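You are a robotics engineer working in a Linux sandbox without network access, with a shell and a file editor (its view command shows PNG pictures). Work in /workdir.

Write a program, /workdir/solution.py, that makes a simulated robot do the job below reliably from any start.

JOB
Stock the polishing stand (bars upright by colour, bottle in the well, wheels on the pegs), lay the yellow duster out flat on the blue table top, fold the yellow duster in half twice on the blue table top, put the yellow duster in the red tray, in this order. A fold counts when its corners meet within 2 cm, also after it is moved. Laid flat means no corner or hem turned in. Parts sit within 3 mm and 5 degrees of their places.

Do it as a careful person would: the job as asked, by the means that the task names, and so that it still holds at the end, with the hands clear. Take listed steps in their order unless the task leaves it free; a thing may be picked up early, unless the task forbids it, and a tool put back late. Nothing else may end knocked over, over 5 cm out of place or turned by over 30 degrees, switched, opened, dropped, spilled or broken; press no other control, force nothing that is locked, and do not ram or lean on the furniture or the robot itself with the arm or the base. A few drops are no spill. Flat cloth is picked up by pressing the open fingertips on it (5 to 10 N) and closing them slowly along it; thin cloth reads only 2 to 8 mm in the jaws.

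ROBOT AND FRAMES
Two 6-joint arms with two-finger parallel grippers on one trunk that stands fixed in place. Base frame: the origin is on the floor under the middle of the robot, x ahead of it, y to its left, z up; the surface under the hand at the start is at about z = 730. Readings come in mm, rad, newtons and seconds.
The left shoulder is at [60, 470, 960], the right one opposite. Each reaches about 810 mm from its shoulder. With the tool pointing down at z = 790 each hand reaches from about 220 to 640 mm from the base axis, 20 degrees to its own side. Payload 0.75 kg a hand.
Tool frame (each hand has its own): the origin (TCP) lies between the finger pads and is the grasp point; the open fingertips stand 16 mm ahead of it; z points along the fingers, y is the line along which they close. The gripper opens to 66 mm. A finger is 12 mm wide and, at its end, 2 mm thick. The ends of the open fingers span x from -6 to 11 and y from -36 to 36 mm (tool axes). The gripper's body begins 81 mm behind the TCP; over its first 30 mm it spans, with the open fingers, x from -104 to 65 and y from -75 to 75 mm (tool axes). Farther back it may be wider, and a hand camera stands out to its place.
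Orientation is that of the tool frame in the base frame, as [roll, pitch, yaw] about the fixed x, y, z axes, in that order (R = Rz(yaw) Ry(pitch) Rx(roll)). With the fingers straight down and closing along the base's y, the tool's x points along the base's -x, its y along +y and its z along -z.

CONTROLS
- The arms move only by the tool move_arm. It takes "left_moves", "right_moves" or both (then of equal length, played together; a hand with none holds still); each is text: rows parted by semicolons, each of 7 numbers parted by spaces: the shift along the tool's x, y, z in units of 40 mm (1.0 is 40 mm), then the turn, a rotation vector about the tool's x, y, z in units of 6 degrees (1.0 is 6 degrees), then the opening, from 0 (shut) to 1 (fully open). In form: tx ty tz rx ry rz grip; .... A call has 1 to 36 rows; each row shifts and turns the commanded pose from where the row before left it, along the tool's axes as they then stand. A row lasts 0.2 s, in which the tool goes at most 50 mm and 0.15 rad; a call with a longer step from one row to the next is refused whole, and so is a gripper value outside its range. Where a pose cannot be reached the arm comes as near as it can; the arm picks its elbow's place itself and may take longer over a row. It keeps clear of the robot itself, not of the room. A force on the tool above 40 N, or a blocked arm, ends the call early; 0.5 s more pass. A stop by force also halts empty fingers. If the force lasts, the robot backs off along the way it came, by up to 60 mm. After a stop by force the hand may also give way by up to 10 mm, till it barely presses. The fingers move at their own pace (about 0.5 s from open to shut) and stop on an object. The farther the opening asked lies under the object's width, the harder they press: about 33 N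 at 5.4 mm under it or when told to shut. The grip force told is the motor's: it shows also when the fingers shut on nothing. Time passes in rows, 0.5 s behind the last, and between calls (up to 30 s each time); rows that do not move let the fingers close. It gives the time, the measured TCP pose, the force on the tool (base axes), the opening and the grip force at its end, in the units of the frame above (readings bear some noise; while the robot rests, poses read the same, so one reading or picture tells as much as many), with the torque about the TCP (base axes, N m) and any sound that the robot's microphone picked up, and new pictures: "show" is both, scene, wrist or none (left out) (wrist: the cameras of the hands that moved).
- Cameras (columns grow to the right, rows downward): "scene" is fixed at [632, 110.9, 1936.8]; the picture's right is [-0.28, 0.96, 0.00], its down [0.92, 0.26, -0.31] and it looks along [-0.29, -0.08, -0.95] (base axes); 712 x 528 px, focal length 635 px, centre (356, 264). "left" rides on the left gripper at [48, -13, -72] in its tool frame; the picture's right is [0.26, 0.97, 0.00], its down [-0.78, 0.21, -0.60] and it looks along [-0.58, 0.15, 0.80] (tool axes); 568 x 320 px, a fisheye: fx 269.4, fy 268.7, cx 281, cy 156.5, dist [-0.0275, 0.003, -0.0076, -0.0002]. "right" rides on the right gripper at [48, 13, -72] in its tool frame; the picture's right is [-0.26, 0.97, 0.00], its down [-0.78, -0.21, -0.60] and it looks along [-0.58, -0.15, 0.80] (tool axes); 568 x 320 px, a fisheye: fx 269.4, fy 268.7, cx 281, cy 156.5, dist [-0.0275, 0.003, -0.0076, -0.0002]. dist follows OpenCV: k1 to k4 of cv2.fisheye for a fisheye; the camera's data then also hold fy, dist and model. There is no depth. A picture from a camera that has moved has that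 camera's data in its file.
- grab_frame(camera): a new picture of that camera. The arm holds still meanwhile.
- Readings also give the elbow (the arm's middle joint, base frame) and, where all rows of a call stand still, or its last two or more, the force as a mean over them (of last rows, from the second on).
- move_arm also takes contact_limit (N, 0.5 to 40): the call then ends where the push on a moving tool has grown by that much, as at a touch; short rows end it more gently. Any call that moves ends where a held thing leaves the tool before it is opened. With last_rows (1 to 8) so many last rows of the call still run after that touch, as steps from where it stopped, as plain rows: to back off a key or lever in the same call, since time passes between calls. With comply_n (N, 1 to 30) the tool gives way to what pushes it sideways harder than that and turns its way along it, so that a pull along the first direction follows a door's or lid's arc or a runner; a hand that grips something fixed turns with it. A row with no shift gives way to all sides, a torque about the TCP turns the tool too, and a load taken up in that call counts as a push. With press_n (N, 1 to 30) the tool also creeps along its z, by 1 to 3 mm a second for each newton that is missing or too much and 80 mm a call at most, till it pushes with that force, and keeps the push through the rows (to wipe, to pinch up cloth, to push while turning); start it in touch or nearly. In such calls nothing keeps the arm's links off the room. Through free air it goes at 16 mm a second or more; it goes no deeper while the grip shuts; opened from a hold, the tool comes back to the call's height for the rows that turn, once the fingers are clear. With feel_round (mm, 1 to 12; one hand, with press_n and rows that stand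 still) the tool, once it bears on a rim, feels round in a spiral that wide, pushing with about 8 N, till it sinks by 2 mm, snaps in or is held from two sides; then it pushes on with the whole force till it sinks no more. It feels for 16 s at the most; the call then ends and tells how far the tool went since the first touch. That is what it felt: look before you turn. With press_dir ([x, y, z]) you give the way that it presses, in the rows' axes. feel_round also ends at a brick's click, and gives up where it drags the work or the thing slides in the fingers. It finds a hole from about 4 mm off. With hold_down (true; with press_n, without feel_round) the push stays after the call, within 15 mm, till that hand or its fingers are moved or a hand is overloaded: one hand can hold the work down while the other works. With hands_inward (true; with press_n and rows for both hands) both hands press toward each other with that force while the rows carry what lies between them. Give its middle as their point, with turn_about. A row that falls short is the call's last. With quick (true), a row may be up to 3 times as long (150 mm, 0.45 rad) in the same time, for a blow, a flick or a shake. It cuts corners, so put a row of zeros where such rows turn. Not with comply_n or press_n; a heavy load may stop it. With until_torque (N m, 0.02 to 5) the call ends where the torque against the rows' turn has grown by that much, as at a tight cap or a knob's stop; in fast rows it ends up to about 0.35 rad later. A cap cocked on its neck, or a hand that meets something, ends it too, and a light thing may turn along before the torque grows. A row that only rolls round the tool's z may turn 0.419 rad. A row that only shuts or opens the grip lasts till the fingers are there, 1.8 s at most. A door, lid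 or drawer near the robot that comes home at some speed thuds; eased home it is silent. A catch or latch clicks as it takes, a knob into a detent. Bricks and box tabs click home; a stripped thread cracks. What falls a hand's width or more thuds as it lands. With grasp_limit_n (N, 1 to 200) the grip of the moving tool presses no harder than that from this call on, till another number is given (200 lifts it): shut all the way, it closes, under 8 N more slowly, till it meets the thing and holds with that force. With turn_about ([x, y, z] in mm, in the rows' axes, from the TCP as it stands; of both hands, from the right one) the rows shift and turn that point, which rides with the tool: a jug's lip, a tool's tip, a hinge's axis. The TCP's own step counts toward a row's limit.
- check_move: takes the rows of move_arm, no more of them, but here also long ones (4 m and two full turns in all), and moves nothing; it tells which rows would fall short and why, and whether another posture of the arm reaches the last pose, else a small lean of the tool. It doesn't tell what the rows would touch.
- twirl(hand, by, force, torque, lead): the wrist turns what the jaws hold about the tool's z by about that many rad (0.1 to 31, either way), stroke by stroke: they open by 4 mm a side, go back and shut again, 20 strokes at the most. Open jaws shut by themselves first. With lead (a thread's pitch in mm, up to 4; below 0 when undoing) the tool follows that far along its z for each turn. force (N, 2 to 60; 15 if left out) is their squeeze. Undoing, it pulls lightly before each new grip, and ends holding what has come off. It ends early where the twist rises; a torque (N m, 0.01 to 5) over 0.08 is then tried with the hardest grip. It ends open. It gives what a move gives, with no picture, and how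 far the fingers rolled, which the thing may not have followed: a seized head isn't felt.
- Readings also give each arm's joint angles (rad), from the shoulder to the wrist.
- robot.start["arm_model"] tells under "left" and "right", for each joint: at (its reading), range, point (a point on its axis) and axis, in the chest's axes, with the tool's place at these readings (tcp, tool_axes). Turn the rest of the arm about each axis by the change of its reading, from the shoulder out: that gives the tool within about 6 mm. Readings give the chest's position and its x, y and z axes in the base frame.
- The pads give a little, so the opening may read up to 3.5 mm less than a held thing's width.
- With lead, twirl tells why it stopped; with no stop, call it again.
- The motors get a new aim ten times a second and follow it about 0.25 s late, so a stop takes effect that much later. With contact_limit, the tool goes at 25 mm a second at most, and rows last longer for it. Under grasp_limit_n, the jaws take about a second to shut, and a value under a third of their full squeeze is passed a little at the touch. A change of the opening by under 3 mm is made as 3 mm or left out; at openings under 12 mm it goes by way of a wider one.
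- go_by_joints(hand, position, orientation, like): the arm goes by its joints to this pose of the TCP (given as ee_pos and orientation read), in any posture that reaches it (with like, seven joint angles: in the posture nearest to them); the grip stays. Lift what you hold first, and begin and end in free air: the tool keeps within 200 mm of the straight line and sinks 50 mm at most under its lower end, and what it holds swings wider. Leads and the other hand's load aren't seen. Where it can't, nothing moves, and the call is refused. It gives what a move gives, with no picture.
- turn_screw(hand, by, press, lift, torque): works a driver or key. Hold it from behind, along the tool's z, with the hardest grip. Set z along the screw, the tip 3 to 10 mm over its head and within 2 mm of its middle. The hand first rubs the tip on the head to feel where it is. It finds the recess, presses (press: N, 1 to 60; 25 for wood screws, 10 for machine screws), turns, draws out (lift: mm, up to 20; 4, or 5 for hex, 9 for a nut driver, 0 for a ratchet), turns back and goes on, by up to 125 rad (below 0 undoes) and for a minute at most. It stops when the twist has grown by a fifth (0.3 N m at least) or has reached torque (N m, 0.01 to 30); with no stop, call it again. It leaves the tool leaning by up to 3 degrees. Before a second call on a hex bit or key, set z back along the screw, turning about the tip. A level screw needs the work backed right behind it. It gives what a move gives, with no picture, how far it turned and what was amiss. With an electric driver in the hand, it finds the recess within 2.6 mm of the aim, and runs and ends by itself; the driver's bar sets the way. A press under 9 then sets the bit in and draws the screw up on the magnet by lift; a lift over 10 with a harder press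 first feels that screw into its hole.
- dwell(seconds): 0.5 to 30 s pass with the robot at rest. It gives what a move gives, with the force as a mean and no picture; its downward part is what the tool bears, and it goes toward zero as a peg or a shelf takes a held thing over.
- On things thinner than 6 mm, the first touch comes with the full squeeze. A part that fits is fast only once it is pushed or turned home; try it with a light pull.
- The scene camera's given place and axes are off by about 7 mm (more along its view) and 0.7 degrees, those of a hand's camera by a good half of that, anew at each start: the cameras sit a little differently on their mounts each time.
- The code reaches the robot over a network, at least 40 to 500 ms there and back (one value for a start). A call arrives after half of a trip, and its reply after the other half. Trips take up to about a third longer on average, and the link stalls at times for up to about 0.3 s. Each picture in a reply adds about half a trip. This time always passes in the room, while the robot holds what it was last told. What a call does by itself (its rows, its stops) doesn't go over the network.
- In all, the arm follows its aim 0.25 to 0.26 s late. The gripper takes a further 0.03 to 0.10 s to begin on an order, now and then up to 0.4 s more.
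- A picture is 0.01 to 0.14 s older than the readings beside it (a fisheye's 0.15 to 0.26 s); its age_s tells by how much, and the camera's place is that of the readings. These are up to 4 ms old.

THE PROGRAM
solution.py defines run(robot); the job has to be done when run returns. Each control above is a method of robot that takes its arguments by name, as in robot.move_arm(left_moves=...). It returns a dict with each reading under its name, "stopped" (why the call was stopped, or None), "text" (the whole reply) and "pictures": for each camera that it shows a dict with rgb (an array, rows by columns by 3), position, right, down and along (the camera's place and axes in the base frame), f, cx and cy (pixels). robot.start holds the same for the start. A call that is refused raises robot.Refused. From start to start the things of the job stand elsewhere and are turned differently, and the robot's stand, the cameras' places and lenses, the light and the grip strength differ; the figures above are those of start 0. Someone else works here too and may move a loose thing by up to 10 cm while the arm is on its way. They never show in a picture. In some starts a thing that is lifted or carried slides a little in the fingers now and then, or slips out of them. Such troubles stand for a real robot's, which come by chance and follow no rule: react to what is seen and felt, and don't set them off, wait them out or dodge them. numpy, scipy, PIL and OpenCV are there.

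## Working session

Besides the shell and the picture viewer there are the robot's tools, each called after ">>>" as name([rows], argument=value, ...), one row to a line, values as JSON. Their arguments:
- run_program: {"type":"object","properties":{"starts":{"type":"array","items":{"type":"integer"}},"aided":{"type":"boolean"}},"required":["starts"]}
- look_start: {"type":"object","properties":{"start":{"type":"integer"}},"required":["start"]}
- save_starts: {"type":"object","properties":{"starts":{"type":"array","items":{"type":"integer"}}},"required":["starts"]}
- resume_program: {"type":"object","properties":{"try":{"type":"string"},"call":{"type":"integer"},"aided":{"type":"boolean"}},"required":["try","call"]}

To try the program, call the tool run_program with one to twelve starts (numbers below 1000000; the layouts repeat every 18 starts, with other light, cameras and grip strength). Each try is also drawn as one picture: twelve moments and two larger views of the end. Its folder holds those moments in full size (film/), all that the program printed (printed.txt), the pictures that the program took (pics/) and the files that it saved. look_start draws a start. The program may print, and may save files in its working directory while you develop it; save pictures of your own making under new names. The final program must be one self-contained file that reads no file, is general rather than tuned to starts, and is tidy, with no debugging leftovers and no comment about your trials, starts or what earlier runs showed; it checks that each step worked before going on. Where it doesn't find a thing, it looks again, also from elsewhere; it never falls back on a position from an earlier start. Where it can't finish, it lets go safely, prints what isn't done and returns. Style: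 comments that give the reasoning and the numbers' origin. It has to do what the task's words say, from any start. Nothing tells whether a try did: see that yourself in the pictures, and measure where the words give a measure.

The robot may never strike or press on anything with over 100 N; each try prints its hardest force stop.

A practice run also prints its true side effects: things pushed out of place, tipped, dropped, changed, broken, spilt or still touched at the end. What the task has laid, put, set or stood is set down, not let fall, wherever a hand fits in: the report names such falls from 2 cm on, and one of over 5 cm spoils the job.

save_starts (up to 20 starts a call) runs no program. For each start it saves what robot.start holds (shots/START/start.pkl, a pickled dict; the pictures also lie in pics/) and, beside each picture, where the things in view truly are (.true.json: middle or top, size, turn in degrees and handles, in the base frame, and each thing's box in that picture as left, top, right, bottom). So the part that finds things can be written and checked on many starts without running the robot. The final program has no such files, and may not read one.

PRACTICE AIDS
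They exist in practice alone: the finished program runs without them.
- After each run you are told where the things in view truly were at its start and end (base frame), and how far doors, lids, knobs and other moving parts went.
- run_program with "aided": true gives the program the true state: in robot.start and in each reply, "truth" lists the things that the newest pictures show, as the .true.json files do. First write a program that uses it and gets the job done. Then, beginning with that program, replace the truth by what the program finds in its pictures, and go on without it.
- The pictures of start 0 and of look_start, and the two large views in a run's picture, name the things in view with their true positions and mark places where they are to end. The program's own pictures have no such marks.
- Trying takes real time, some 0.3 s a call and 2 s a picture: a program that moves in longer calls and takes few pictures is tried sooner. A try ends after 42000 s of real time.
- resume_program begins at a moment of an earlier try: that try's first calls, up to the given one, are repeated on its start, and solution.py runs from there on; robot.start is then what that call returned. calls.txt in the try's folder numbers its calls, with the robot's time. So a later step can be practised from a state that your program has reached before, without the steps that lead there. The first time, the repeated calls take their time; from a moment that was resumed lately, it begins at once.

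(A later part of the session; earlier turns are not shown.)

```bash
cd /workdir; grep -H SURVEY runs/142_*/out.txt | cut -c1-120; cat dev/raw.py
```

```text
runs/142_start72/out.txt:[382 878s 1957w] SURVEY even_out []
runs/142_start74/out.txt:[471 1190s 2522w] SURVEY even_out []
runs/142_start84/out.txt:[550 1456s 3307w] SURVEY even_out []
runs/142_start97/out.txt:[381 986s 1847w] SURVEY even_out []
"""python3 dev/raw.py cols scale run:nums : raw pictures (scene cropped round the cloth)"""
import sys; sys.path.insert(0,'/workdir/dev')
from off import *
ims=[];labels=[]
for a in sys.argv[3:]:
    run,nums=a.split(':'); d=glob.glob('/workdir/runs/%s*'%run)[0]
    fs=sorted(glob.glob(d+'/v*.pkl')) if nums=='all' else [d+'/v%03d.pkl'%int(n) for n in nums.split(',')]
    for f in fs:
        v=load(f); labels.append(run+' '+f[-7:-4]); im=img(v)
        for t in v.truth or []:
            if t['name']=='yellow duster':
                for k,c in enumerate(t['own_corners']):
                    u=v.project(np.array(c)); dots(im,u,r=2); cv2.putText(im,str(k),(int(u[0])+4,int(u[1])-3),0,.4,(255,0,255),1)
        if v.name=='scene':
            tx,ty=v.d['given']['table'][:2]; u=v.project(np.array([380,ty,800.])).astype(int)
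            x0=int(np.clip(u[0]-190,0,712-380)); y0=int(np.clip(u[1]-107,0,528-214)); im=cv2.resize(im[y0:y0+214,x0:x0+380],(568,320),interpolation=cv2.INTER_CUBIC)
        ims.append(im)
show(ims,int(sys.argv[1]),float(sys.argv[2]),labels)
```

```bash
cd /workdir; sed -n '/^def peek/,/^def [a-z]/p' dev/folds.py dev/exp.py dev/debug.py | head -30; for s in 72 77 84 97; do echo "## $s"; grep -E '\] (= swivel|= fold|held \[|hung|down|apart|FLAT)' runs/142_start$s/out.txt | cut -c1-200; done
```

```text
def peek(w, tag):
    if hasattr(w, 'rig'):
        w.rig.snap(); print('  ', tag, w.rig.s.corners().astype(int).tolist()); return
    w.look(); cloth_truth(w, tag)
def survey(w, cloth, tag='', high=110):
## 72
[45 104s 163w] down [ 1.4 -0.  -1.2]
[66 131s 194w] down [ 0.9  0.2 -0.5]
[87 161s 225w] down [-0.   1.3 -6.5]
[108 191s 258w] down [0.8 0.4 2. ]
[130 228s 299w] down [-0.9 -1.5 -0.7]
[151 259s 333w] down [ 1.2 -0.  -1.2]
[183 303s 380w] down [1.  0.7 0.4]
[311 696s 1522w] FLAT
[322 724s 1619w] hung CLOTH [[510, 229, 8], [532, -64, 14], [514, -64, 11], [506, 224, 14]] top 156.00 open 0.11
[324 728s 1640w] down CLOTH [[452, 230, 14], [452, -63, 18], [437, -67, 4], [433, 224, 13]] top 48.00 open 0.47
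[329 741s 1653w] = fold_first [[73, 149, 14], [71, -144, 18], [57, -148, 4], [55, 143, 14]] top 18 GAP [(20, 15), (19, 19)] [150. 296.] short 8 fill 0.994 1 True
[344 778s 1722w] = swivel [[151, -71, 11], [-143, -68, 17], [-148, -54, 3], [146, -52, 12]] top 17 GAP [(21, 15), (19, 19)] [296. 149.] short 7 fill 0.996 4 True
[353 806s 1819w] apart 121.91 111.86
[356 811s 1843w] hung CLOTH [[529, 50, 3], [481, 59, 5], [502, 63, 1], [526, 72, 4]] top 156.00 open 0.08
[358 815s 1858w] down CLOTH [[454, 44, 11], [417, 60, 1], [447, 53, 1], [440, 63, 13]] top 49.00 open 0.23
[363 829s 1874w] = fold_second [[74, -73, 1], [49, -55, 1], [79, -59, 1], [66, -45, 9]] top 27 GAP [31 30] [153. 150.] short 10 fill 0.995 -3 True
[529 1322s 2964w] FLAT
[540 1355s 3085w] hung CLOTH [[508, 218, 7], [520, -66, 35], [494, -61, 1], [509, 228, 16]] top 155.00 open 0.12
[542 1359s 3113w] down CLOTH [[455, 220, 14], [428, -64, 15], [461, -59, 3], [433, 230, 16]] top 48.00 open 0.48
[547 1372s 3127w] = fold_first [[78, 136, 16], [43, -146, 16], [76, -142, 2], [55, 146, 16]] top 17 GAP [(36, 33), (25, 25)] [147. 297.] short 12 fill 0.994 2 True
[562 1409s 3199w] = swivel [[138, -76, 15], [-145, -42, 16], [-141, -75, 2], [147, -52, 15]] top 17 GAP [(36, 34), (25, 25)] [298. 147.] short 15 fill 0.993 4 True
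[571 1442s 3306w] apart 121.73 113.21
[574 1447s 3330w] hung CLOTH [[540, 37, 39], [476, 91, 2], [505, 59, 1], [531, 61, 23]] top 156.00 open 0.08
[576 1451s 3345w] down CLOTH [[438, 39, 17], [431, 87, 1], [448, 55, 1], [434, 68, 13]] top 48.00 open 0.24
[581 1465s 3361w] = fold_second [[59, -83, 15], [59, -33, 1], [75, -65, 1], [57, -54, 12]] top 24 GAP [52 50] [149. 151.] short 15 fill 1.004 -1 True
## 77
[47 118s 175w] down [ 1.2 -2.  15.3]
[56 128s 187w] down [ 0.8 -0.7 -0.6]
[77 158s 220w] down [ 0.5  0.7 -1.8]
[99 186s 251w] down [0.7 0.9 1.1]
[119 214s 280w] down [ 1.8 -0.   1.2]
[141 254s 329w] down [ 0.1 -2.1 -0.9]
[163 290s 370w] down [ 0.4  0.3 -1.5]
[184 320s 405w] down [ 0.8  1.  -1.7]
[276 594s 1206w] FLAT
[287 624s 1308w] hung CLOTH [[512, 182, 11], [522, -112, 19], [504, -117, 12], [510, 174, 12]] top 160.00 open 0.09
[289 628s 1332w] down CLOTH [[453, 186, 3], [443, -108, 20], [441, -114, 8], [444, 179, 1]] top 47.00 open 0.48
[294 641s 1346w] = fold_first [[72, 147, 4], [59, -147, 20], [56, -153, 8], [62, 140, 2]] top 20 GAP [(14, 7), (12, 12)] [145. 297.] short 6 fill 0.995 0 True
[309 678s 1418w] = swivel [[148, -77, 4], [-146, -63, 19], [-151, -61, 6], [141, -67, 2]] top 19 GAP [(14, 6), (12, 12)] [295. 146.] short 7 fill 0.992 4 True
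[318 703s 1530w] apart 122.03 110.07
[321 709s 1559w] hung CLOTH [[517, 12, 4], [478, 20, 11], [488, 9, 4], [514, 19, 4]] top 157.00 open 0.08
[323 713s 1578w] down CLOTH [[451, 7, 7], [431, 9, 1], [447, 8, 1], [449, 15, 4]] top 48.00 open 0.23
[328 726s 1595w] = fold_second [[70, -78, 9], [61, -70, 1], [76, -71, 1], [75, -65, 4]] top 20 GAP [16 16] [151. 148.] short 7 fill 0.999 -2 True
## 84
[42 94s 148w] down [-0.4 -0.  -0.3]
[64 125s 183w] down [ 0.3 -0.1 -1.1]
[85 153s 213w] down [-0.2  0.9  0.4]
[107 184s 247w] down [1.8 0.3 0.4]
[129 228s 296w] down [-1.2 -2.8  1.3]
[150 262s 333w] down [-0.2 -0.  -0.4]
[172 292s 367w] down [ 0.   0.3 -2. ]
[478 1276s 2859w] FLAT
[489 1309s 2955w] hung CLOTH [[513, -116, 12], [514, -110, 22], [508, 180, 10], [497, 171, 12]] top 157.00 open 0.10
[491 1313s 2970w] down CLOTH [[450, -118, 5], [442, -110, 6], [454, 179, 2], [450, 173, 1]] top 50.00 open 0.45
[496 1325s 2981w] = fold_first [[67, -150, 6], [60, -142, 7], [75, 147, 1], [71, 140, 1]] top 20 GAP [(11, 11), (8, 8)] [144. 296.] short 3 fill 0.986 1 True
[511 1362s 3053w] = swivel [[-144, -64, 6], [-136, -56, 7], [155, -71, 2], [148, -67, 1]] top 20 GAP [(11, 11), (8, 8)] [298. 143.] short 5 fill 0.987 4 True
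[520 1384s 3152w] apart 117.53 109.65
[523 1389s 3187w] hung CLOTH [[487, 12, 1], [489, 10, 23], [511, 8, 6], [500, 16, 1]] top 156.00 open 0.07
[525 1393s 3205w] down CLOTH [[442, 4, 1], [409, 0, 19], [447, -6, 6], [449, 3, 2]] top 53.00 open 0.23
[530 1407s 3221w] = fold_second [[78, -58, 1], [46, -66, 18], [79, -68, 11], [83, -58, 3]] top 33 GAP [41 38] [151. 145.] short 5 fill 1.001 -6 True
## 97
[58 145s 202w] down [-0.1  0.7  1.6]
[101 231s 285w] down [-1.1 -0.1 -0.5]
[130 289s 344w] down [1.6 0.6 2.4]
[161 365s 425w] down [-0.2 -0.9  0.2]
[191 439s 502w] down [-1.7 -1.  -0. ]
[221 501s 562w] down [ 0.8  0.3 -1.9]
[310 780s 1263w] FLAT
[321 814s 1398w] hung CLOTH [[522, 225, 5], [535, -61, 19], [508, -71, 13], [519, 220, 12]] top 159.00 open 0.11
[323 819s 1426w] down CLOTH [[449, 233, 14], [451, -59, 18], [448, -63, 1], [435, 230, 10]] top 51.00 open 0.47
[328 833s 1444w] = fold_first [[74, 147, 13], [68, -144, 17], [65, -147, 1], [61, 146, 9]] top 17 GAP [(17, 5), (14, 13)] [149. 297.] short 7 fill 0.994 2 True
[343 873s 1529w] = swivel [[149, -74, 10], [-143, -68, 16], [-146, -64, 1], [148, -61, 7]] top 16 GAP [(16, 5), (13, 13)] [296. 149.] short 5 fill 0.994 4 True
[352 909s 1687w] apart 121.44 111.84
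[355 914s 1720w] hung CLOTH [[512, 43, 10], [475, 56, 15], [490, 57, 2], [509, 63, 4]] top 154.00 open 0.07
[357 919s 1737w] down CLOTH [[455, 55, 10], [431, 55, 1], [450, 68, 1], [458, 67, 6]] top 51.00 open 0.25
[362 934s 1755w] = fold_second [[71, -76, 10], [61, -71, 1], [80, -57, 1], [81, -60, 7]] top 27 GAP [24 24] [155. 150.] short 12 fill 0.994 -1 True
[445 1192s 2384w] FLAT
[456 1224s 2461w] hung CLOTH [[502, 224, 10], [516, 218, 11], [520, -71, 15], [518, -65, 20]] top 158.00 open 0.10
[458 1228s 2478w] down CLOTH [[437, 229, 10], [442, 227, 12], [453, -63, 11], [439, -61, 13]] top 51.00 open 0.46
[463 1242s 2495w] = fold_first [[65, 143, 10], [70, 141, 12], [68, -149, 12], [55, -146, 14]] top 17 GAP [(6, 5), (14, 14)] [147. 295.] short 6 fill 0.998 2 True
[478 1282s 2556w] = swivel [[144, -64, 10], [142, -69, 13], [-148, -67, 12], [-145, -53, 14]] top 17 GAP [(6, 5), (14, 14)] [294. 148.] short 9 fill 0.997 4 True
[487 1312s 2642w] apart 122.18 113.93
[490 1318s 2671w] hung CLOTH [[509, 58, 1], [520, 51, 25], [480, 62, 4], [480, 72, 6]] top 153.00 open 0.08
[492 1322s 2690w] down CLOTH [[432, 66, 2], [434, 53, 23], [409, 69, 1], [417, 76, 1]] top 50.00 open 0.23
[497 1337s 2711w] = fold_second [[74, -63, 13], [59, -73, 25], [44, -58, 1], [52, -50, 1]] top 30 GAP [34 30] [149. 147.] short 13 fill 0.984 0 True
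[619 1746s 3716w] FLAT
[630 1795s 3856w] hung CLOTH [[513, -68, 13], [479, 217, 18], [504, 225, 14], [507, -56, 23]] top 158.00 open 0.09
[632 1800s 3877w] down CLOTH [[445, -69, 1], [444, 224, 1], [445, 229, 1], [437, -52, 4]] top 46.00 open 0.47
[637 1814s 3892w] = fold_first [[59, -152, 1], [68, 140, 1], [69, 145, 1], [52, -135, 4]] top 18 GAP [(5, 5), (19, 19)] [148. 297.] short 9 fill 0.988 2 True
[652 1854s 3948w] = swivel [[-151, -59, 2], [142, -67, 1], [147, -68, 1], [-135, -51, 4]] top 18 GAP [(5, 5), (18, 17)] [296. 149.] short 8 fill 0.989 4 True
[661 1884s 4055w] apart 121.54 112.26
[664 1890s 4086w] hung CLOTH [[476, 77, 1], [499, 53, 28], [527, 51, 24], [493, 76, 16]] top 156.00 open 0.10
[666 1895s 4104w] down CLOTH [[457, 75, 1], [428, 55, 1], [433, 46, 21], [422, 79, 7]] top 47.00 open 0.23
[671 1910s 4126w] = fold_second [[87, -47, 1], [53, -73, 1], [56, -81, 9], [52, -44, 7]] top 25 GAP [47 46] [148. 157.] short 36 fill 0.984 -3 False
```

```bash
cd /workdir; cat src/55_cloth.py src/60_hands.py
```

```text
# ---------------------------------------------------------------- seeing the duster

SIDE = 292.0                            # of the square duster, measured in pictures of it lying flat
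STEP = 2.0
BLUNT = 10.0                            # a corner that stays so far inside the square is turned in
SHORTEST_HEM = 85.0                     # on less there is no room for both hands


def cross(a, b):
    return a[..., 0] * b[..., 1] - a[..., 1] * b[..., 0]


def meeting(first, second):
    """Where two lines, a point and a direction each, cross."""
    (a, u), (b, v) = first, second
    return a + u * cross(b - a, v) / (cross(u, v) + 1e-9)


class Corner:
    """A point of the outline with the directions of the two borders that leave it."""

    def __init__(self, point, legs, bow, view):
        self.point, self.legs = point, legs
        self.inward = unit(legs[0] + legs[1])
        self.angle = np.arccos(np.clip(legs[0] @ legs[1], -1, 1))
        # How unlike the duster's own corner it is, whose hems run straight and at a right angle: 1 to 2 for those.
        self.doubt = abs(self.angle - np.pi / 2) / (10 * DEG) + bow / 2
        # Folds make corners too, but mostly blunt ones, and their bulges are unevenly lit.
        grid = np.array([(a, b, 1) for a in range(5, 50, 3) for b in range(5, 50, 3) if a + b < 62], float)
        shade = np.log(view.colours(view.project(grid @ [[*legs[0], 0], [*legs[1], 0], at(point, 2)]), 0.5)[:, :2].mean(1) + 4)
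        uneven = np.std(shade - grid @ np.linalg.lstsq(grid, shade, rcond=None)[0])
        self.chance = 1 / (1 + np.exp(max(0.0, self.angle - np.pi / 2) / (10 * DEG)) * (uneven / 0.06) ** 1.6)

    @property
    def clean(self):
        return self.doubt < 3.3

    def inside(self, depth):
        return self.point + depth * self.inward


class Hem:
    """A straight stretch of the outline from a corner on; a whole one ends at the next corner."""

    def __init__(self, start, end, side, whole, chance=1.0, doubt=0.0):
        self.start, self.end, self.whole, self.chance, self.doubt = start, end, whole, chance, doubt
        self.way, self.length = unit(end - start), norm(end - start)
        self.inward = side * left_of(self.way)


class Cloth:
    """The duster's outline on the table, counterclockwise, with a point every STEP mm."""

    def __init__(self, view, blob, height):
        self.view = view
        contours = cv2.findContours(blob.astype(np.uint8), cv2.RETR_EXTERNAL, cv2.CHAIN_APPROX_NONE)[0]
        pixels = gaussian_filter1d(max(contours, key=len)[:, 0].astype(float), 1.0, axis=0, mode="wrap")
        pixels = self.on_edge(pixels)
        points = view.lift(pixels, height)[:, :2]
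        if cross(points, np.roll(points, -1, 0)).sum() < 0:
            points = points[::-1]
        along = np.r_[0, np.cumsum(norm(points - np.roll(points, -1, 0)))]
        self.outline = np.array([np.interp(np.arange(0, along[-1], STEP), along[:-1], axis) for axis in points.T]).T
        self.area = cross(points, np.roll(points, -1, 0)).sum() / 2
        self.middle = view.lift(mask_pixels(blob).mean(0), height)[:2]
        pixels = view.project(np.c_[self.outline, np.full(len(self.outline), TABLE_Z + height)])
        columns, rows = np.rint(pixels).astype(int).T
        self.free = view.shows(pixels) & grown(view.clear, -3)[rows.clip(0, blob.shape[0] - 1),
                                                               columns.clip(0, blob.shape[1] - 1)]

    def on_edge(self, pixels):
        """Move border pixels to where the colour is half way from yellow to its surroundings."""
        along = unit(np.roll(pixels, -2, 0) - np.roll(pixels, 2, 0))
        normals, offsets = np.c_[-along[:, 1], along[:, 0]], np.arange(-3, 3.1, 0.5)
        yellow = self.view.colours(pixels[:, None] + offsets[:, None] * normals[:, None]) @ (1.0, 0.3, -1.0)
        change = np.diff(yellow, axis=1) ** 2
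        shift = change @ (offsets[1:] - 0.25) / (change.sum(1) + 1e-6)
        return pixels + gaussian_filter1d(shift, 1.0, mode="wrap")[:, None] * normals

    def corners(self):
        """The outline's convex bends, sharpest first."""
        points, span = self.outline, int(30 / STEP)
        back, ahead = unit(np.roll(points, span, 0) - points), unit(np.roll(points, -span, 0) - points)
        angles = np.arctan2(cross(ahead, back), np.sum(ahead * back, 1)) % (2 * np.pi)
        found = []
        for k in np.argsort(angles):
            around = np.arange(k - span, k + span + 1) % len(points)
            if angles[k] > 140 * DEG or angles[around].min() < angles[k] or not self.free[around[5:-5]].all():
                continue
            lines, bow = [], 0.0
            for side in (1, -1):
                leg = (k + side * np.arange(int(8 / STEP), int(60 / STEP))) % len(points)
                leg = points[leg[self.free[leg]]] if self.free[leg].sum() > 8 else points[leg]
                axes = np.linalg.svd(leg - leg.mean(0))[2]
                lines.append((leg.mean(0), axes[0] * np.sign(axes[0] @ (leg.mean(0) - points[k]))))
                bow = max(bow, np.abs((leg - leg.mean(0)) @ axes[1]).max())
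            meet = meeting(*lines)
            blunt = norm(meet - points[k])
            found.append(Corner(meet if blunt < 8 else points[k], (lines[0][1], lines[1][1]), max(bow, blunt / 3), self.view))
        return found

    def hems(self):
        """The straight stretches of the outline that begin at a corner."""
        corners, found = [corner for corner in self.corners() if corner.doubt < 4.5], []
        for corner, side in itertools.product(corners, (1, -1)):
            first = np.argmin(norm(self.outline - corner.point))
            indices = (first + side * np.arange(int((SIDE + 24) / STEP))) % len(self.outline)
            run = self.outline[indices] - corner.point
            for k in range(len(run) - 1, int(SHORTEST_HEM / STEP), -1):
                way, length = unit(run[k]), norm(run[k])
                if (np.abs(cross(run[:k], way)).max() < 4 + length / 30 and way @ corner.legs[side < 0] > np.cos(20 * DEG)
                        and length > SHORTEST_HEM and self.free[indices[:k]].mean() > 0.8):
                    partners = [other for other in corners if norm(other.point - corner.point - run[k]) < 28
                                and norm(other.point - corner.point) > SIDE - 30]
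                    if not partners or partners[0].chance < corner.chance:
                        found.append(Hem(corner.point, corner.point + run[k], side, False, corner.chance, corner.doubt))
                    if partners and side > 0:
                        # A fold across the duster has two square corners as well, so a whole hem is less sure.
                        other = partners[0]
                        chance = np.sort([corner.chance, other.chance]) @ (0.3, 0.7) - 0.15
                        found.append(Hem(corner.point, other.point, side, True, chance, max(corner.doubt, other.doubt)))
                    break
        return found

    def rectangle(self):
        """Corners of the rectangle along whose sides most of the outline runs, counterclockwise."""
        points = self.outline[self.free]
        (x, y), size, angle = cv2.minAreaRect(points.astype(np.float32))

        def misses(v):
            local = np.abs((points - v[:2]) @ rot_z(v[2])[:2, :2])
            return (local - v[3:]).max(1)

        v = least_squares(misses, [x, y, angle * DEG, size[0] / 2, size[1] / 2], loss="cauchy",
                          f_scale=2.0, x_scale=[1, 1, 0.01, 1, 1]).x
        return v[:2] + (v[3:] * [(1, 1), (-1, 1), (-1, -1), (1, -1)]) @ rot_z(v[2])[:2, :2].T

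    def frame(self):
        """That rectangle's middle, the direction of its sides that point away from the robot, and its depth and width."""
        corners = self.rectangle()
        sides = np.roll(corners, -1, 0) - corners
        k = np.argmax(unit(sides)[:, 0])
        return corners.mean(0), unit(sides[k]), norm(sides[[k, k - 1]])

    def end(self, way, width, guess, depth):
        """The middle of the duster's last `depth` mm along `way`, and the direction that this end faces.
        The duster is `width` wide there, with its middle about in line with the point `guess`."""
        points = self.outline[self.free]
        front = (points @ way).max(initial=-1e3)
        points = points[points @ way > front - depth]
        if len(points) * STEP < 0.6 * width:
            raise Lost

        def misses(v):
            local = (points - v[:2]) @ rot_z(angle_of(way) + v[2])[:2, :2]
            return np.r_[softened(np.maximum(local[:, 0], np.abs(local[:, 1]) - width / 2), 2.0), cross(way, v[:2] - guess) / 20]

        starts = [guess + (front - 3 - guess @ way) * way + aside * left_of(way) for aside in (0, -20, 20)]
        v = min((least_squares(misses, [*start, 0.0], x_scale=[1, 1, 0.01]) for start in starts), key=lambda fit: fit.cost).x
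        return v[:2], rot_z(angle_of(way) + v[2])[:2, 0]

    def beyond(self, point, way):
        """By how much the border lies past a point near it, along `way`; 0 if that border is hidden."""
        along, aside = ((self.outline[self.free] - point) @ np.c_[way, left_of(way)]).T
        near = (np.abs(along) < 30) & (np.abs(aside) < 62)
        return np.median(along[near]) if near.sum() > 8 else 0.0

    def chord(self, point, way, half_width=12.0):
        """The middle and the length of the cloth's extent along `way` through a point."""
        offsets = self.outline - point
        along = offsets[np.abs(cross(offsets, way)) < half_width] @ way
        if not along.min(initial=0) < 0 < along.max(initial=0):
            raise Lost
        back, front = np.median(along[along < 0]), np.median(along[along > 0])
        return point + (back + front) / 2 * way, front - back

    def nearest(self, point):
        return self.outline[np.argmin(norm(self.outline - point))]

    def square(self):
        """Whether the whole square shows, its corners perhaps turned in."""
        return np.abs(sides_of(self.rectangle()) - SIDE).max() < 22

    def quad(self):
        """Where the hems would meet if they ran straight on at each corner of that rectangle."""
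        corners, meets = self.rectangle(), []
        for k, corner in enumerate(corners):
            lines = []
            for other in corners[[k - 1, k - 3]]:
                way, offsets = unit(other - corner), self.outline - corner
                along, aside = offsets @ way, cross(way, offsets)
                near = (np.abs(aside) < 25) & (along > 30) & (along < 150)
                fit = least_squares(lambda v: v[0] + v[1] * along[near] / 100 - aside[near], [0, 0], loss="cauchy").x if near.any() else (0, 0)
                lines.append((corner + fit[0] * left_of(way), way + fit[1] / 100 * left_of(way)))
            meets.append(meeting(*lines))
        return np.array(meets)

    def shortfalls(self):
        """How far the outline stays from each of those points."""
        return np.array([norm(self.outline - corner).min() for corner in self.quad()])

    def sides(self):
        """The hems of that square, less what is turned in at their ends."""
        corners, trims = self.quad(), [1.4 * short * (short > BLUNT) for short in self.shortfalls().clip(0, 35)]
        ways = unit(corners - np.roll(corners, 1, 0))
        return [Hem(corners[k - 1] + trims[k - 1] * ways[k], corners[k] - trims[k] * ways[k], 1, True,
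                    1 - 0.6 * (trims[k - 1] > 0) - 0.6 * (trims[k] > 0)) for k in range(4)]

    def flat(self, blunt):
        return (self.area > 0.96 * SIDE ** 2 and np.abs(sides_of(self.rectangle()) - SIDE).max() < 14
                and self.shortfalls().max() < blunt)

    def folded(self, length):
        """Whether the outline is a neat rectangle, half the duster's side by `length`. A fold's bend takes up to 5 mm,
        and layers that miss each other by 2 cm add 1 cm or more."""
        size = np.sort(self.frame()[2])
        excess = size - (SIDE / 2, length)
        return -11 < excess.min() and excess.max() < 10 and self.area > 0.93 * size.prod() and self.shortfalls().max() < 18


def sides_of(corners):
    return norm(corners - np.roll(corners, -1, 0))


def cloth_in(view, height=2.0):
    """The duster as a picture shows it, taken to lie so high over the table; None if it doesn't show."""
    # The arms are known only roughly by their poses. Better, all that is neither duster nor table hides something.
    known, view.clear = view.clear, np.ones_like(view.clear)
    yellow, (u, v) = view.painted("yellow"), (view.chroma - view.reference).transpose(2, 0, 1)
    view.clear = known | grown(grown(yellow | (v - u > -0.2) & (view.light > 22), 2), -2)
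    found = blobs(grown(grown(yellow, 2), -2), 300)
    return Cloth(view, found[0], height) if found else None
# ---------------------------------------------------------------- pinching and carrying cloth

PINCH = np.array([TIP_X, 0.0, TIP])     # where the fingertips meet, in the tool frame
SPAN = 36.0                             # the opening with which a pinch begins; from less the cloth slips out
PRESS = 6.0                             # N; with the joints' friction the fingertips then press about 9
TILTS = np.arange(-24, 79, 3) * DEG
# Corner points of what the hand has within the box of its body: bracket, rails, camera, wrist and fingers.
HAND_SHAPE = np.vstack([box_points(-104, 0, -42, 42, -111, -81), box_points(-28, 28, -75, 75, -111, -81),
                        box_points(30, 72, -34, 34, -110, -61), box_points(-45, 45, -45, 45, -260, -140),
                        box_points(-2, 9, -20, 20, TIP, TIP)])


class Lost(Exception):
    """A hand did not get the duster, or no longer has it."""


def tips_at(point, heading, lean=0.0, pitch=0.0, roll=0.0):
    """A hand with its fingertips at a point, and the ridge in its jaws along `heading`. The fingers swing from
    straight down by `lean` along the ridge, which leaves the jaws level, and then by `pitch` to its left."""
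    R = rot(pitch * rot_z(heading)[:, 0]) @ hand_turn(heading, lean) @ rot_z(-roll)
    return Pose(point - R @ PINCH, R)


def reaching(arm, point, heading, least=-np.inf, roll=0.0):
    """Such poses for each of the TILTS in the arm's plane, with no less lean than `least`."""
    off = bearing(arm, point) - heading
    leans = np.maximum(least, np.arcsin(np.sin(TILTS) * np.cos(off)))
    pitches = np.arctan(np.tan(TILTS) * np.sin(off))
    return [tips_at(point, heading, lean, pitch, roll) for lean, pitch in zip(leans, pitches)]


def least_lean(apart):
    """Hands that face each other have to lean apart by so much, or their brackets meet."""
    return min(36 * DEG, (255 - apart) * 0.22 * DEG)


def tips(arm):
    return arm.pose(PINCH)


def holding(arm):
    return 0.8 < arm.width < 16         # empty jaws read 0, a pinch of the duster 2 and more


def closing(span, step):
    """Openings, one for each row, that shut the jaws slowly. They take no small steps under 12 mm."""
    return np.r_[np.linspace(span, 13, int(span / step) - 1)[1:], 0, 0]


def angle_of(way):
    return np.arctan2(way[1], way[0])


def left_of(way):
    return np.array([-way[1], way[0]])


def bearing(arm, point):
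    """The heading from the shoulder to a point: leaning this way lengthens the reach most."""
    return angle_of(point[:2] - arm.shoulder[:2])


def heading_of(pose):
    """The heading that a hand has when it is set upright by the shortest turn."""
    axis = np.cross(pose.R[:, 2], -UP)
    return angle_of(-rot(unit(axis) * np.arctan2(norm(axis), -pose.R[2, 2])) @ pose.R[:, 0])


def hands_gaps(lefts, rights):
    """The gap between the hands for each pair of these poses: the widest slab that fits between them."""
    yaw = angle_of(lefts[0](PINCH) - rights[0](PINCH))
    normals = np.array([(rot_z(yaw + turn * DEG) @ rot_y(tilt * DEG))[:, 0]
                        for turn in (-30, 0, 30) for tilt in range(-45, 46, 15)]).T
    left, right = (np.array([pose(HAND_SHAPE) for pose in poses]) @ normals for poses in (lefts, rights))
    return (left.min(1)[:, None] - right.max(1)).max(2)


def forearm_gap(arm, pose, other):
    """How near the other hand, at its pose, is to the axis of this arm's forearm."""
    return norm(np.linspace(*arm.joints_at(arm.solve(pose)), 12)[:, None] - other(HAND_BODY)).min()


def paced(stations, speed):
    """One row of numbers for each row of a move through these stations."""
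    lengths = np.r_[0, np.cumsum(norm(np.diff(stations, axis=0)) + 1e-3)]
    marks = lengths[-1] * np.r_[0, eased(lengths[-1] / speed)]
    return np.array([np.interp(marks, lengths, column) for column in np.transpose(stations)]).T


def flinging(end, way, start, run, length):
    """The points, one for each row, at which the fingertips fling out what hangs `length` below them, and lay it down.

    Let straight down, its lower end would as likely turn under as not. So the hands go along `way` for half of its
    swing, from `start` to `run` beyond the `end`, and drop as it whips out ahead of them. Then they draw it back, slowly
    lest it slide on. The numbers are those that opened the worst curled ends in a model of a hanging chain.
    """
    low = 0.54 * length
    swing = [(start, length + 40), (0.47 * start + 0.53 * run, length + 22), (run, length + 40), (run - 32, min(length, low + 122))]
    drag = paced([(run - 46, low), (0.56 * (run - 46), 0.8 * low), (0.24 * (run - 46), 0.45 * low), (8, 24), (0, 9)], 28)
    return [at(end + step * way, height) for step, height in [*swing, *drag]]


class Pincher(Stocker):
    rolls = None                        # by how much each hand, as it pinched, was turned from facing the other

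    def carried(self, arm, options, quick_rows):
        """A path through one of each row's poses: it tilts the hand as little and as smoothly as the reach and
        the things around allow. The first row of `options` is where the hand stands."""
        offs = np.array([rotvec(arm.pose.R @ pose.R.T) for pose in options[0]])
        first = np.argmin(norm(offs))
        columns, body = self.obstacles(), hand_points(8)
        change, calm_rows = np.abs(TILTS - TILTS[:, None]), len(options) - 1 - quick_rows
        totals, rows, choices, joints = 9 * change[first], [], [], []
        for k, poses in enumerate(options[1:], 1):
            askew = rot(offs[first] * max(0.0, 1 - k / max(12, 0.6 * calm_rows)))     # what the hand is turned otherwise goes out on the way
            rows.append([Pose(pose(PINCH) - askew @ pose.R @ PINCH, askew @ pose.R) for pose in poses])
            joints.append(np.array([arm.solve(pose) for pose in rows[-1]]))
            rooms = np.minimum(joints[-1] - arm.low, arm.high - joints[-1]).min(1)
            gaps = np.array([min(columns.clearance(pose(body)), pose(HAND_BODY)[:, 2].min() - TABLE_Z) for pose in rows[-1]])
            steps = change + 99 * (change > (7 if k <= calm_rows else 19) * DEG)
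            if k > calm_rows:           # a joint turns 0.4 rad in a row; for more, the row lasts longer
                steps = steps + 20 * (np.abs(joints[-1][:, None] - joints[-2]).max(2) - 0.36).clip(0)
            choices.append((totals + steps).argmin(1))
            totals = (totals + steps).min(1) + 0.3 * np.abs(TILTS) + 100 * (0.05 - rooms).clip(0) + 0.3 * (15 - gaps).clip(0)
        path, k = [], totals.argmin()
        for poses, choice in zip(rows[::-1], choices[::-1]):
            path.insert(0, poses[k])
            k = choice[k]
        gap, room = min(columns.clearance(pose(body)) for pose in path), min(arm.room(pose) for pose in path)  # dbg
        if gap < 8 or room < 0: note("CARRY TIGHT", arm.name, gap, room)  # dbg
        return path

    def carry(self, arm, points, heading=None, speed=22.0, fling=()):
        """Take the fingertips through the points, and then through those of a `fling`, one in each row.
        By the last of the former the hand is turned to `heading`, or else in line with the arm."""
        points = paced([tips(arm), *points], speed)
        near, far = bearing(arm, points[0]), bearing(arm, points[-1])
        headings = np.linspace(near + wrap(heading_of(arm.pose) - near),
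                               far + (0.0 if heading is None else wrap(heading - far)), len(points))
        rows = [*zip(points, headings), *((point, headings[-1]) for point in fling)]
        self.bear({arm: self.carried(arm, [reaching(arm, *row) for row in rows], len(fling))}, len(fling))

    def carry_both(self, middles, apart, speed=22.0, toe=0.0, fling=(), leans=None):
        """The same for the middle between both hands' fingertips. By the second point the hands are so far apart
        and side by side. With `toe` they turn the ends of what they hold away from the robot. They lean apart
        as far as they have to, or by `leans`."""
        left, right = tips(self.left), tips(self.right)
        undone = np.maximum(0.0, 1 - np.arange(len(middles) + 1) / 2)
        yaws, spans = undone * wrap(angle_of(left - right) - np.pi / 2), apart + undone * (norm(left - right) - apart)
        stations = [*paced(np.c_[[(left + right) / 2, *middles], 200 * yaws, spans], speed),     # a turn counts 200 mm a rad
                    *((*point, 0.0, apart) for point in fling)]
        paths = {arm: self.carried(arm, [
            reaching(arm, (x, y, z) + side * span / 2 * rot_z(turn / 200)[:, 1], turn / 200 - side * np.pi / 2,
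                     least_lean(span) if leans is None else leans[int(side < 0)], self.rolls[arm.name] - side * toe)
            for x, y, z, turn, span in stations], len(fling))
            for arm, side in zip(self.arms, (1, -1))}
        gap = min(hands_gaps([a], [b]).min() for a, b in zip(*paths.values()))  # dbg
        if gap < 10: note("HANDS TIGHT", gap)  # dbg
        self.bear(paths, len(fling))

    def bear(self, paths, quick_rows=0):
        """Play paths, their last rows in a quick call, and make sure that the hands still hold."""
        count = len(next(iter(paths.values()))) - quick_rows
        for part, options in [(slice(count), {})] + [(slice(count, None), {"quick": True})] * (quick_rows > 0):
            if self.play({arm: path[part] for arm, path in paths.items()}, **options):
                raise Lost
            self.check_hold(*paths)

    def check_hold(self, *arms):
        if not all(holding(arm) for arm in arms):
            raise Lost

    def pinch_options(self, arm, spot, along, turns, span):
        """(cost, pose) for the ways to pinch at a spot, with the ridge turned from the direction `along` by
        one of `turns`. Upright and unturned is best."""
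        columns, points, ahead = self.obstacles(), hand_points(span), bearing(arm, spot)
        options = []
        for turn, flip in itertools.product(np.multiply(turns, DEG), (0, np.pi)):
            heading = angle_of(along) + turn + flip
            off = abs(wrap(heading - ahead))
            for lean in np.arange(-36, 37, 6) * DEG if off < 150 * DEG else ():
                pose = tips_at(at(spot, 0), heading, lean)
                if min(arm.room(pose), arm.room(hovering(pose, 75))) > 0.02:
                    gap = min(columns.clearance(pose(points)), columns.clearance(hovering(pose, 75)(points)))
                    if gap > 4:
                        options.append((1.5 * abs(lean) + lean ** 2 + abs(turn) + 0.25 * off - min(gap, 20) / 20, pose))
        return options

    def pinch_pose(self, arm, spot, along, turns=(0,), span=SPAN):
        """The best of those poses, or None."""
        options = self.pinch_options(arm, spot, along, turns, span)
        return min(options, key=lambda option: option[0], default=(0, None))[1]

    def best_pair(self, lefts, rights):
        """Of both hands' options, the cheapest pair (cost, left pose, right pose) that leaves room between the
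        hands, and with which the wrists can turn till the hands are side by side; or None."""
        if not lefts or not rights:
            return None
        turn = wrap(np.pi / 2 - angle_of(lefts[0][1](PINCH) - rights[0][1](PINCH)))
        costs = [np.array([cost + 99 * (abs(wrap(heading_of(pose) - bearing(arm, pose.p)) + turn) > 145 * DEG)
                           for cost, pose in options]) for arm, options in zip(self.arms, (lefts, rights))]
        lefts, rights = ([pose for _, pose in options] for options in (lefts, rights))
        totals = costs[0][:, None] + costs[1] + 99 * (hands_gaps(lefts, rights) < 15) + abs(turn) / 2
        for i, k in zip(*np.unravel_index(totals.argsort(axis=None), totals.shape)):
            if totals[i, k] > 50 or abs(turn) > 112 * DEG:
                return None
            # Closer than 65 mm the robot takes the arms to meet.
            if min(forearm_gap(self.left, lefts[i], rights[k]), forearm_gap(self.right, rights[k], lefts[i])) > 70:
                return totals[i, k], lefts[i], rights[k]
        return None

    def pinch_both(self, left, right, span=SPAN, together=False):
        """Pinch at both poses, the nearer one first, since the other arm reaches over it. Returns their distance.

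        Closing `together`, both hands press before either draws the duster out of shape.
        """
        facing = angle_of(left(PINCH) - right(PINCH))
        self.rolls = {"left": heading_of(left) - facing - np.pi, "right": heading_of(right) - facing}
        for arm, pose in sorted(zip(self.arms, (left, right)), key=lambda pair: pair[1].p[0]):
            if together:
                self.touch(arm, pose, span, PRESS)
            else:
                self.pinch(arm, pose, span)
        if together:
            widths = closing(span, 5)
            if self.hold_still({arm: widths for arm in self.arms}, len(widths), grasp_limit_n=200):
                self.hold_still({arm: 0 for arm in self.arms}, 2)       # the ridge shifting in the jaws can stop them
            note("pinched both", self.left.width, self.right.width)
            self.check_hold(*self.arms)
        return norm(tips(self.left) - tips(self.right))

    def touch(self, arm, pose, span, force):
        """Come down on the table at a pose, the fingers `span` apart."""
        if pose is None:
            raise Lost
        self.fly(arm, hovering(pose, 75), opening=span)
        self.go(arm, hovering(pose, 18), speed=15)
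        self.play({arm: [pose.raised(9)]})
        self.press(arm, force, 8)
        note("pressed", arm.name, tips(arm), arm.pose.p - pose.p, arm.force, "heading", heading_of(pose) / DEG, "lean", np.arccos(min(1, -pose.R[2, 2])) / DEG)

    def stroke(self, arm, path, widths, force):
        """Go through a path on the table while the fingertips keep pressing."""
        self.play({arm: path}, {arm: widths}, pressing=True, press_n=force, press_dir=list(arm.aim_R.T @ -UP), grasp_limit_n=200)

    def pinch(self, arm, pose, span=SPAN):
        """Press the open fingertips on the table at a pose and close them."""
        self.touch(arm, pose, span, PRESS)
        widths = closing(span, 6)
        self.stroke(arm, [arm.pose] * len(widths), widths, PRESS)
        note("pinched", arm.name, arm.pose.p - pose.p, arm.force, arm.width)
        self.check_hold(arm)

    def let_go(self, *arms):
        self.hold_still({arm: 24.0 for arm in arms}, 2)
        self.play({arm: line(arm.pose, hovering(arm.pose, FLIGHT), 15) for arm in arms})
```

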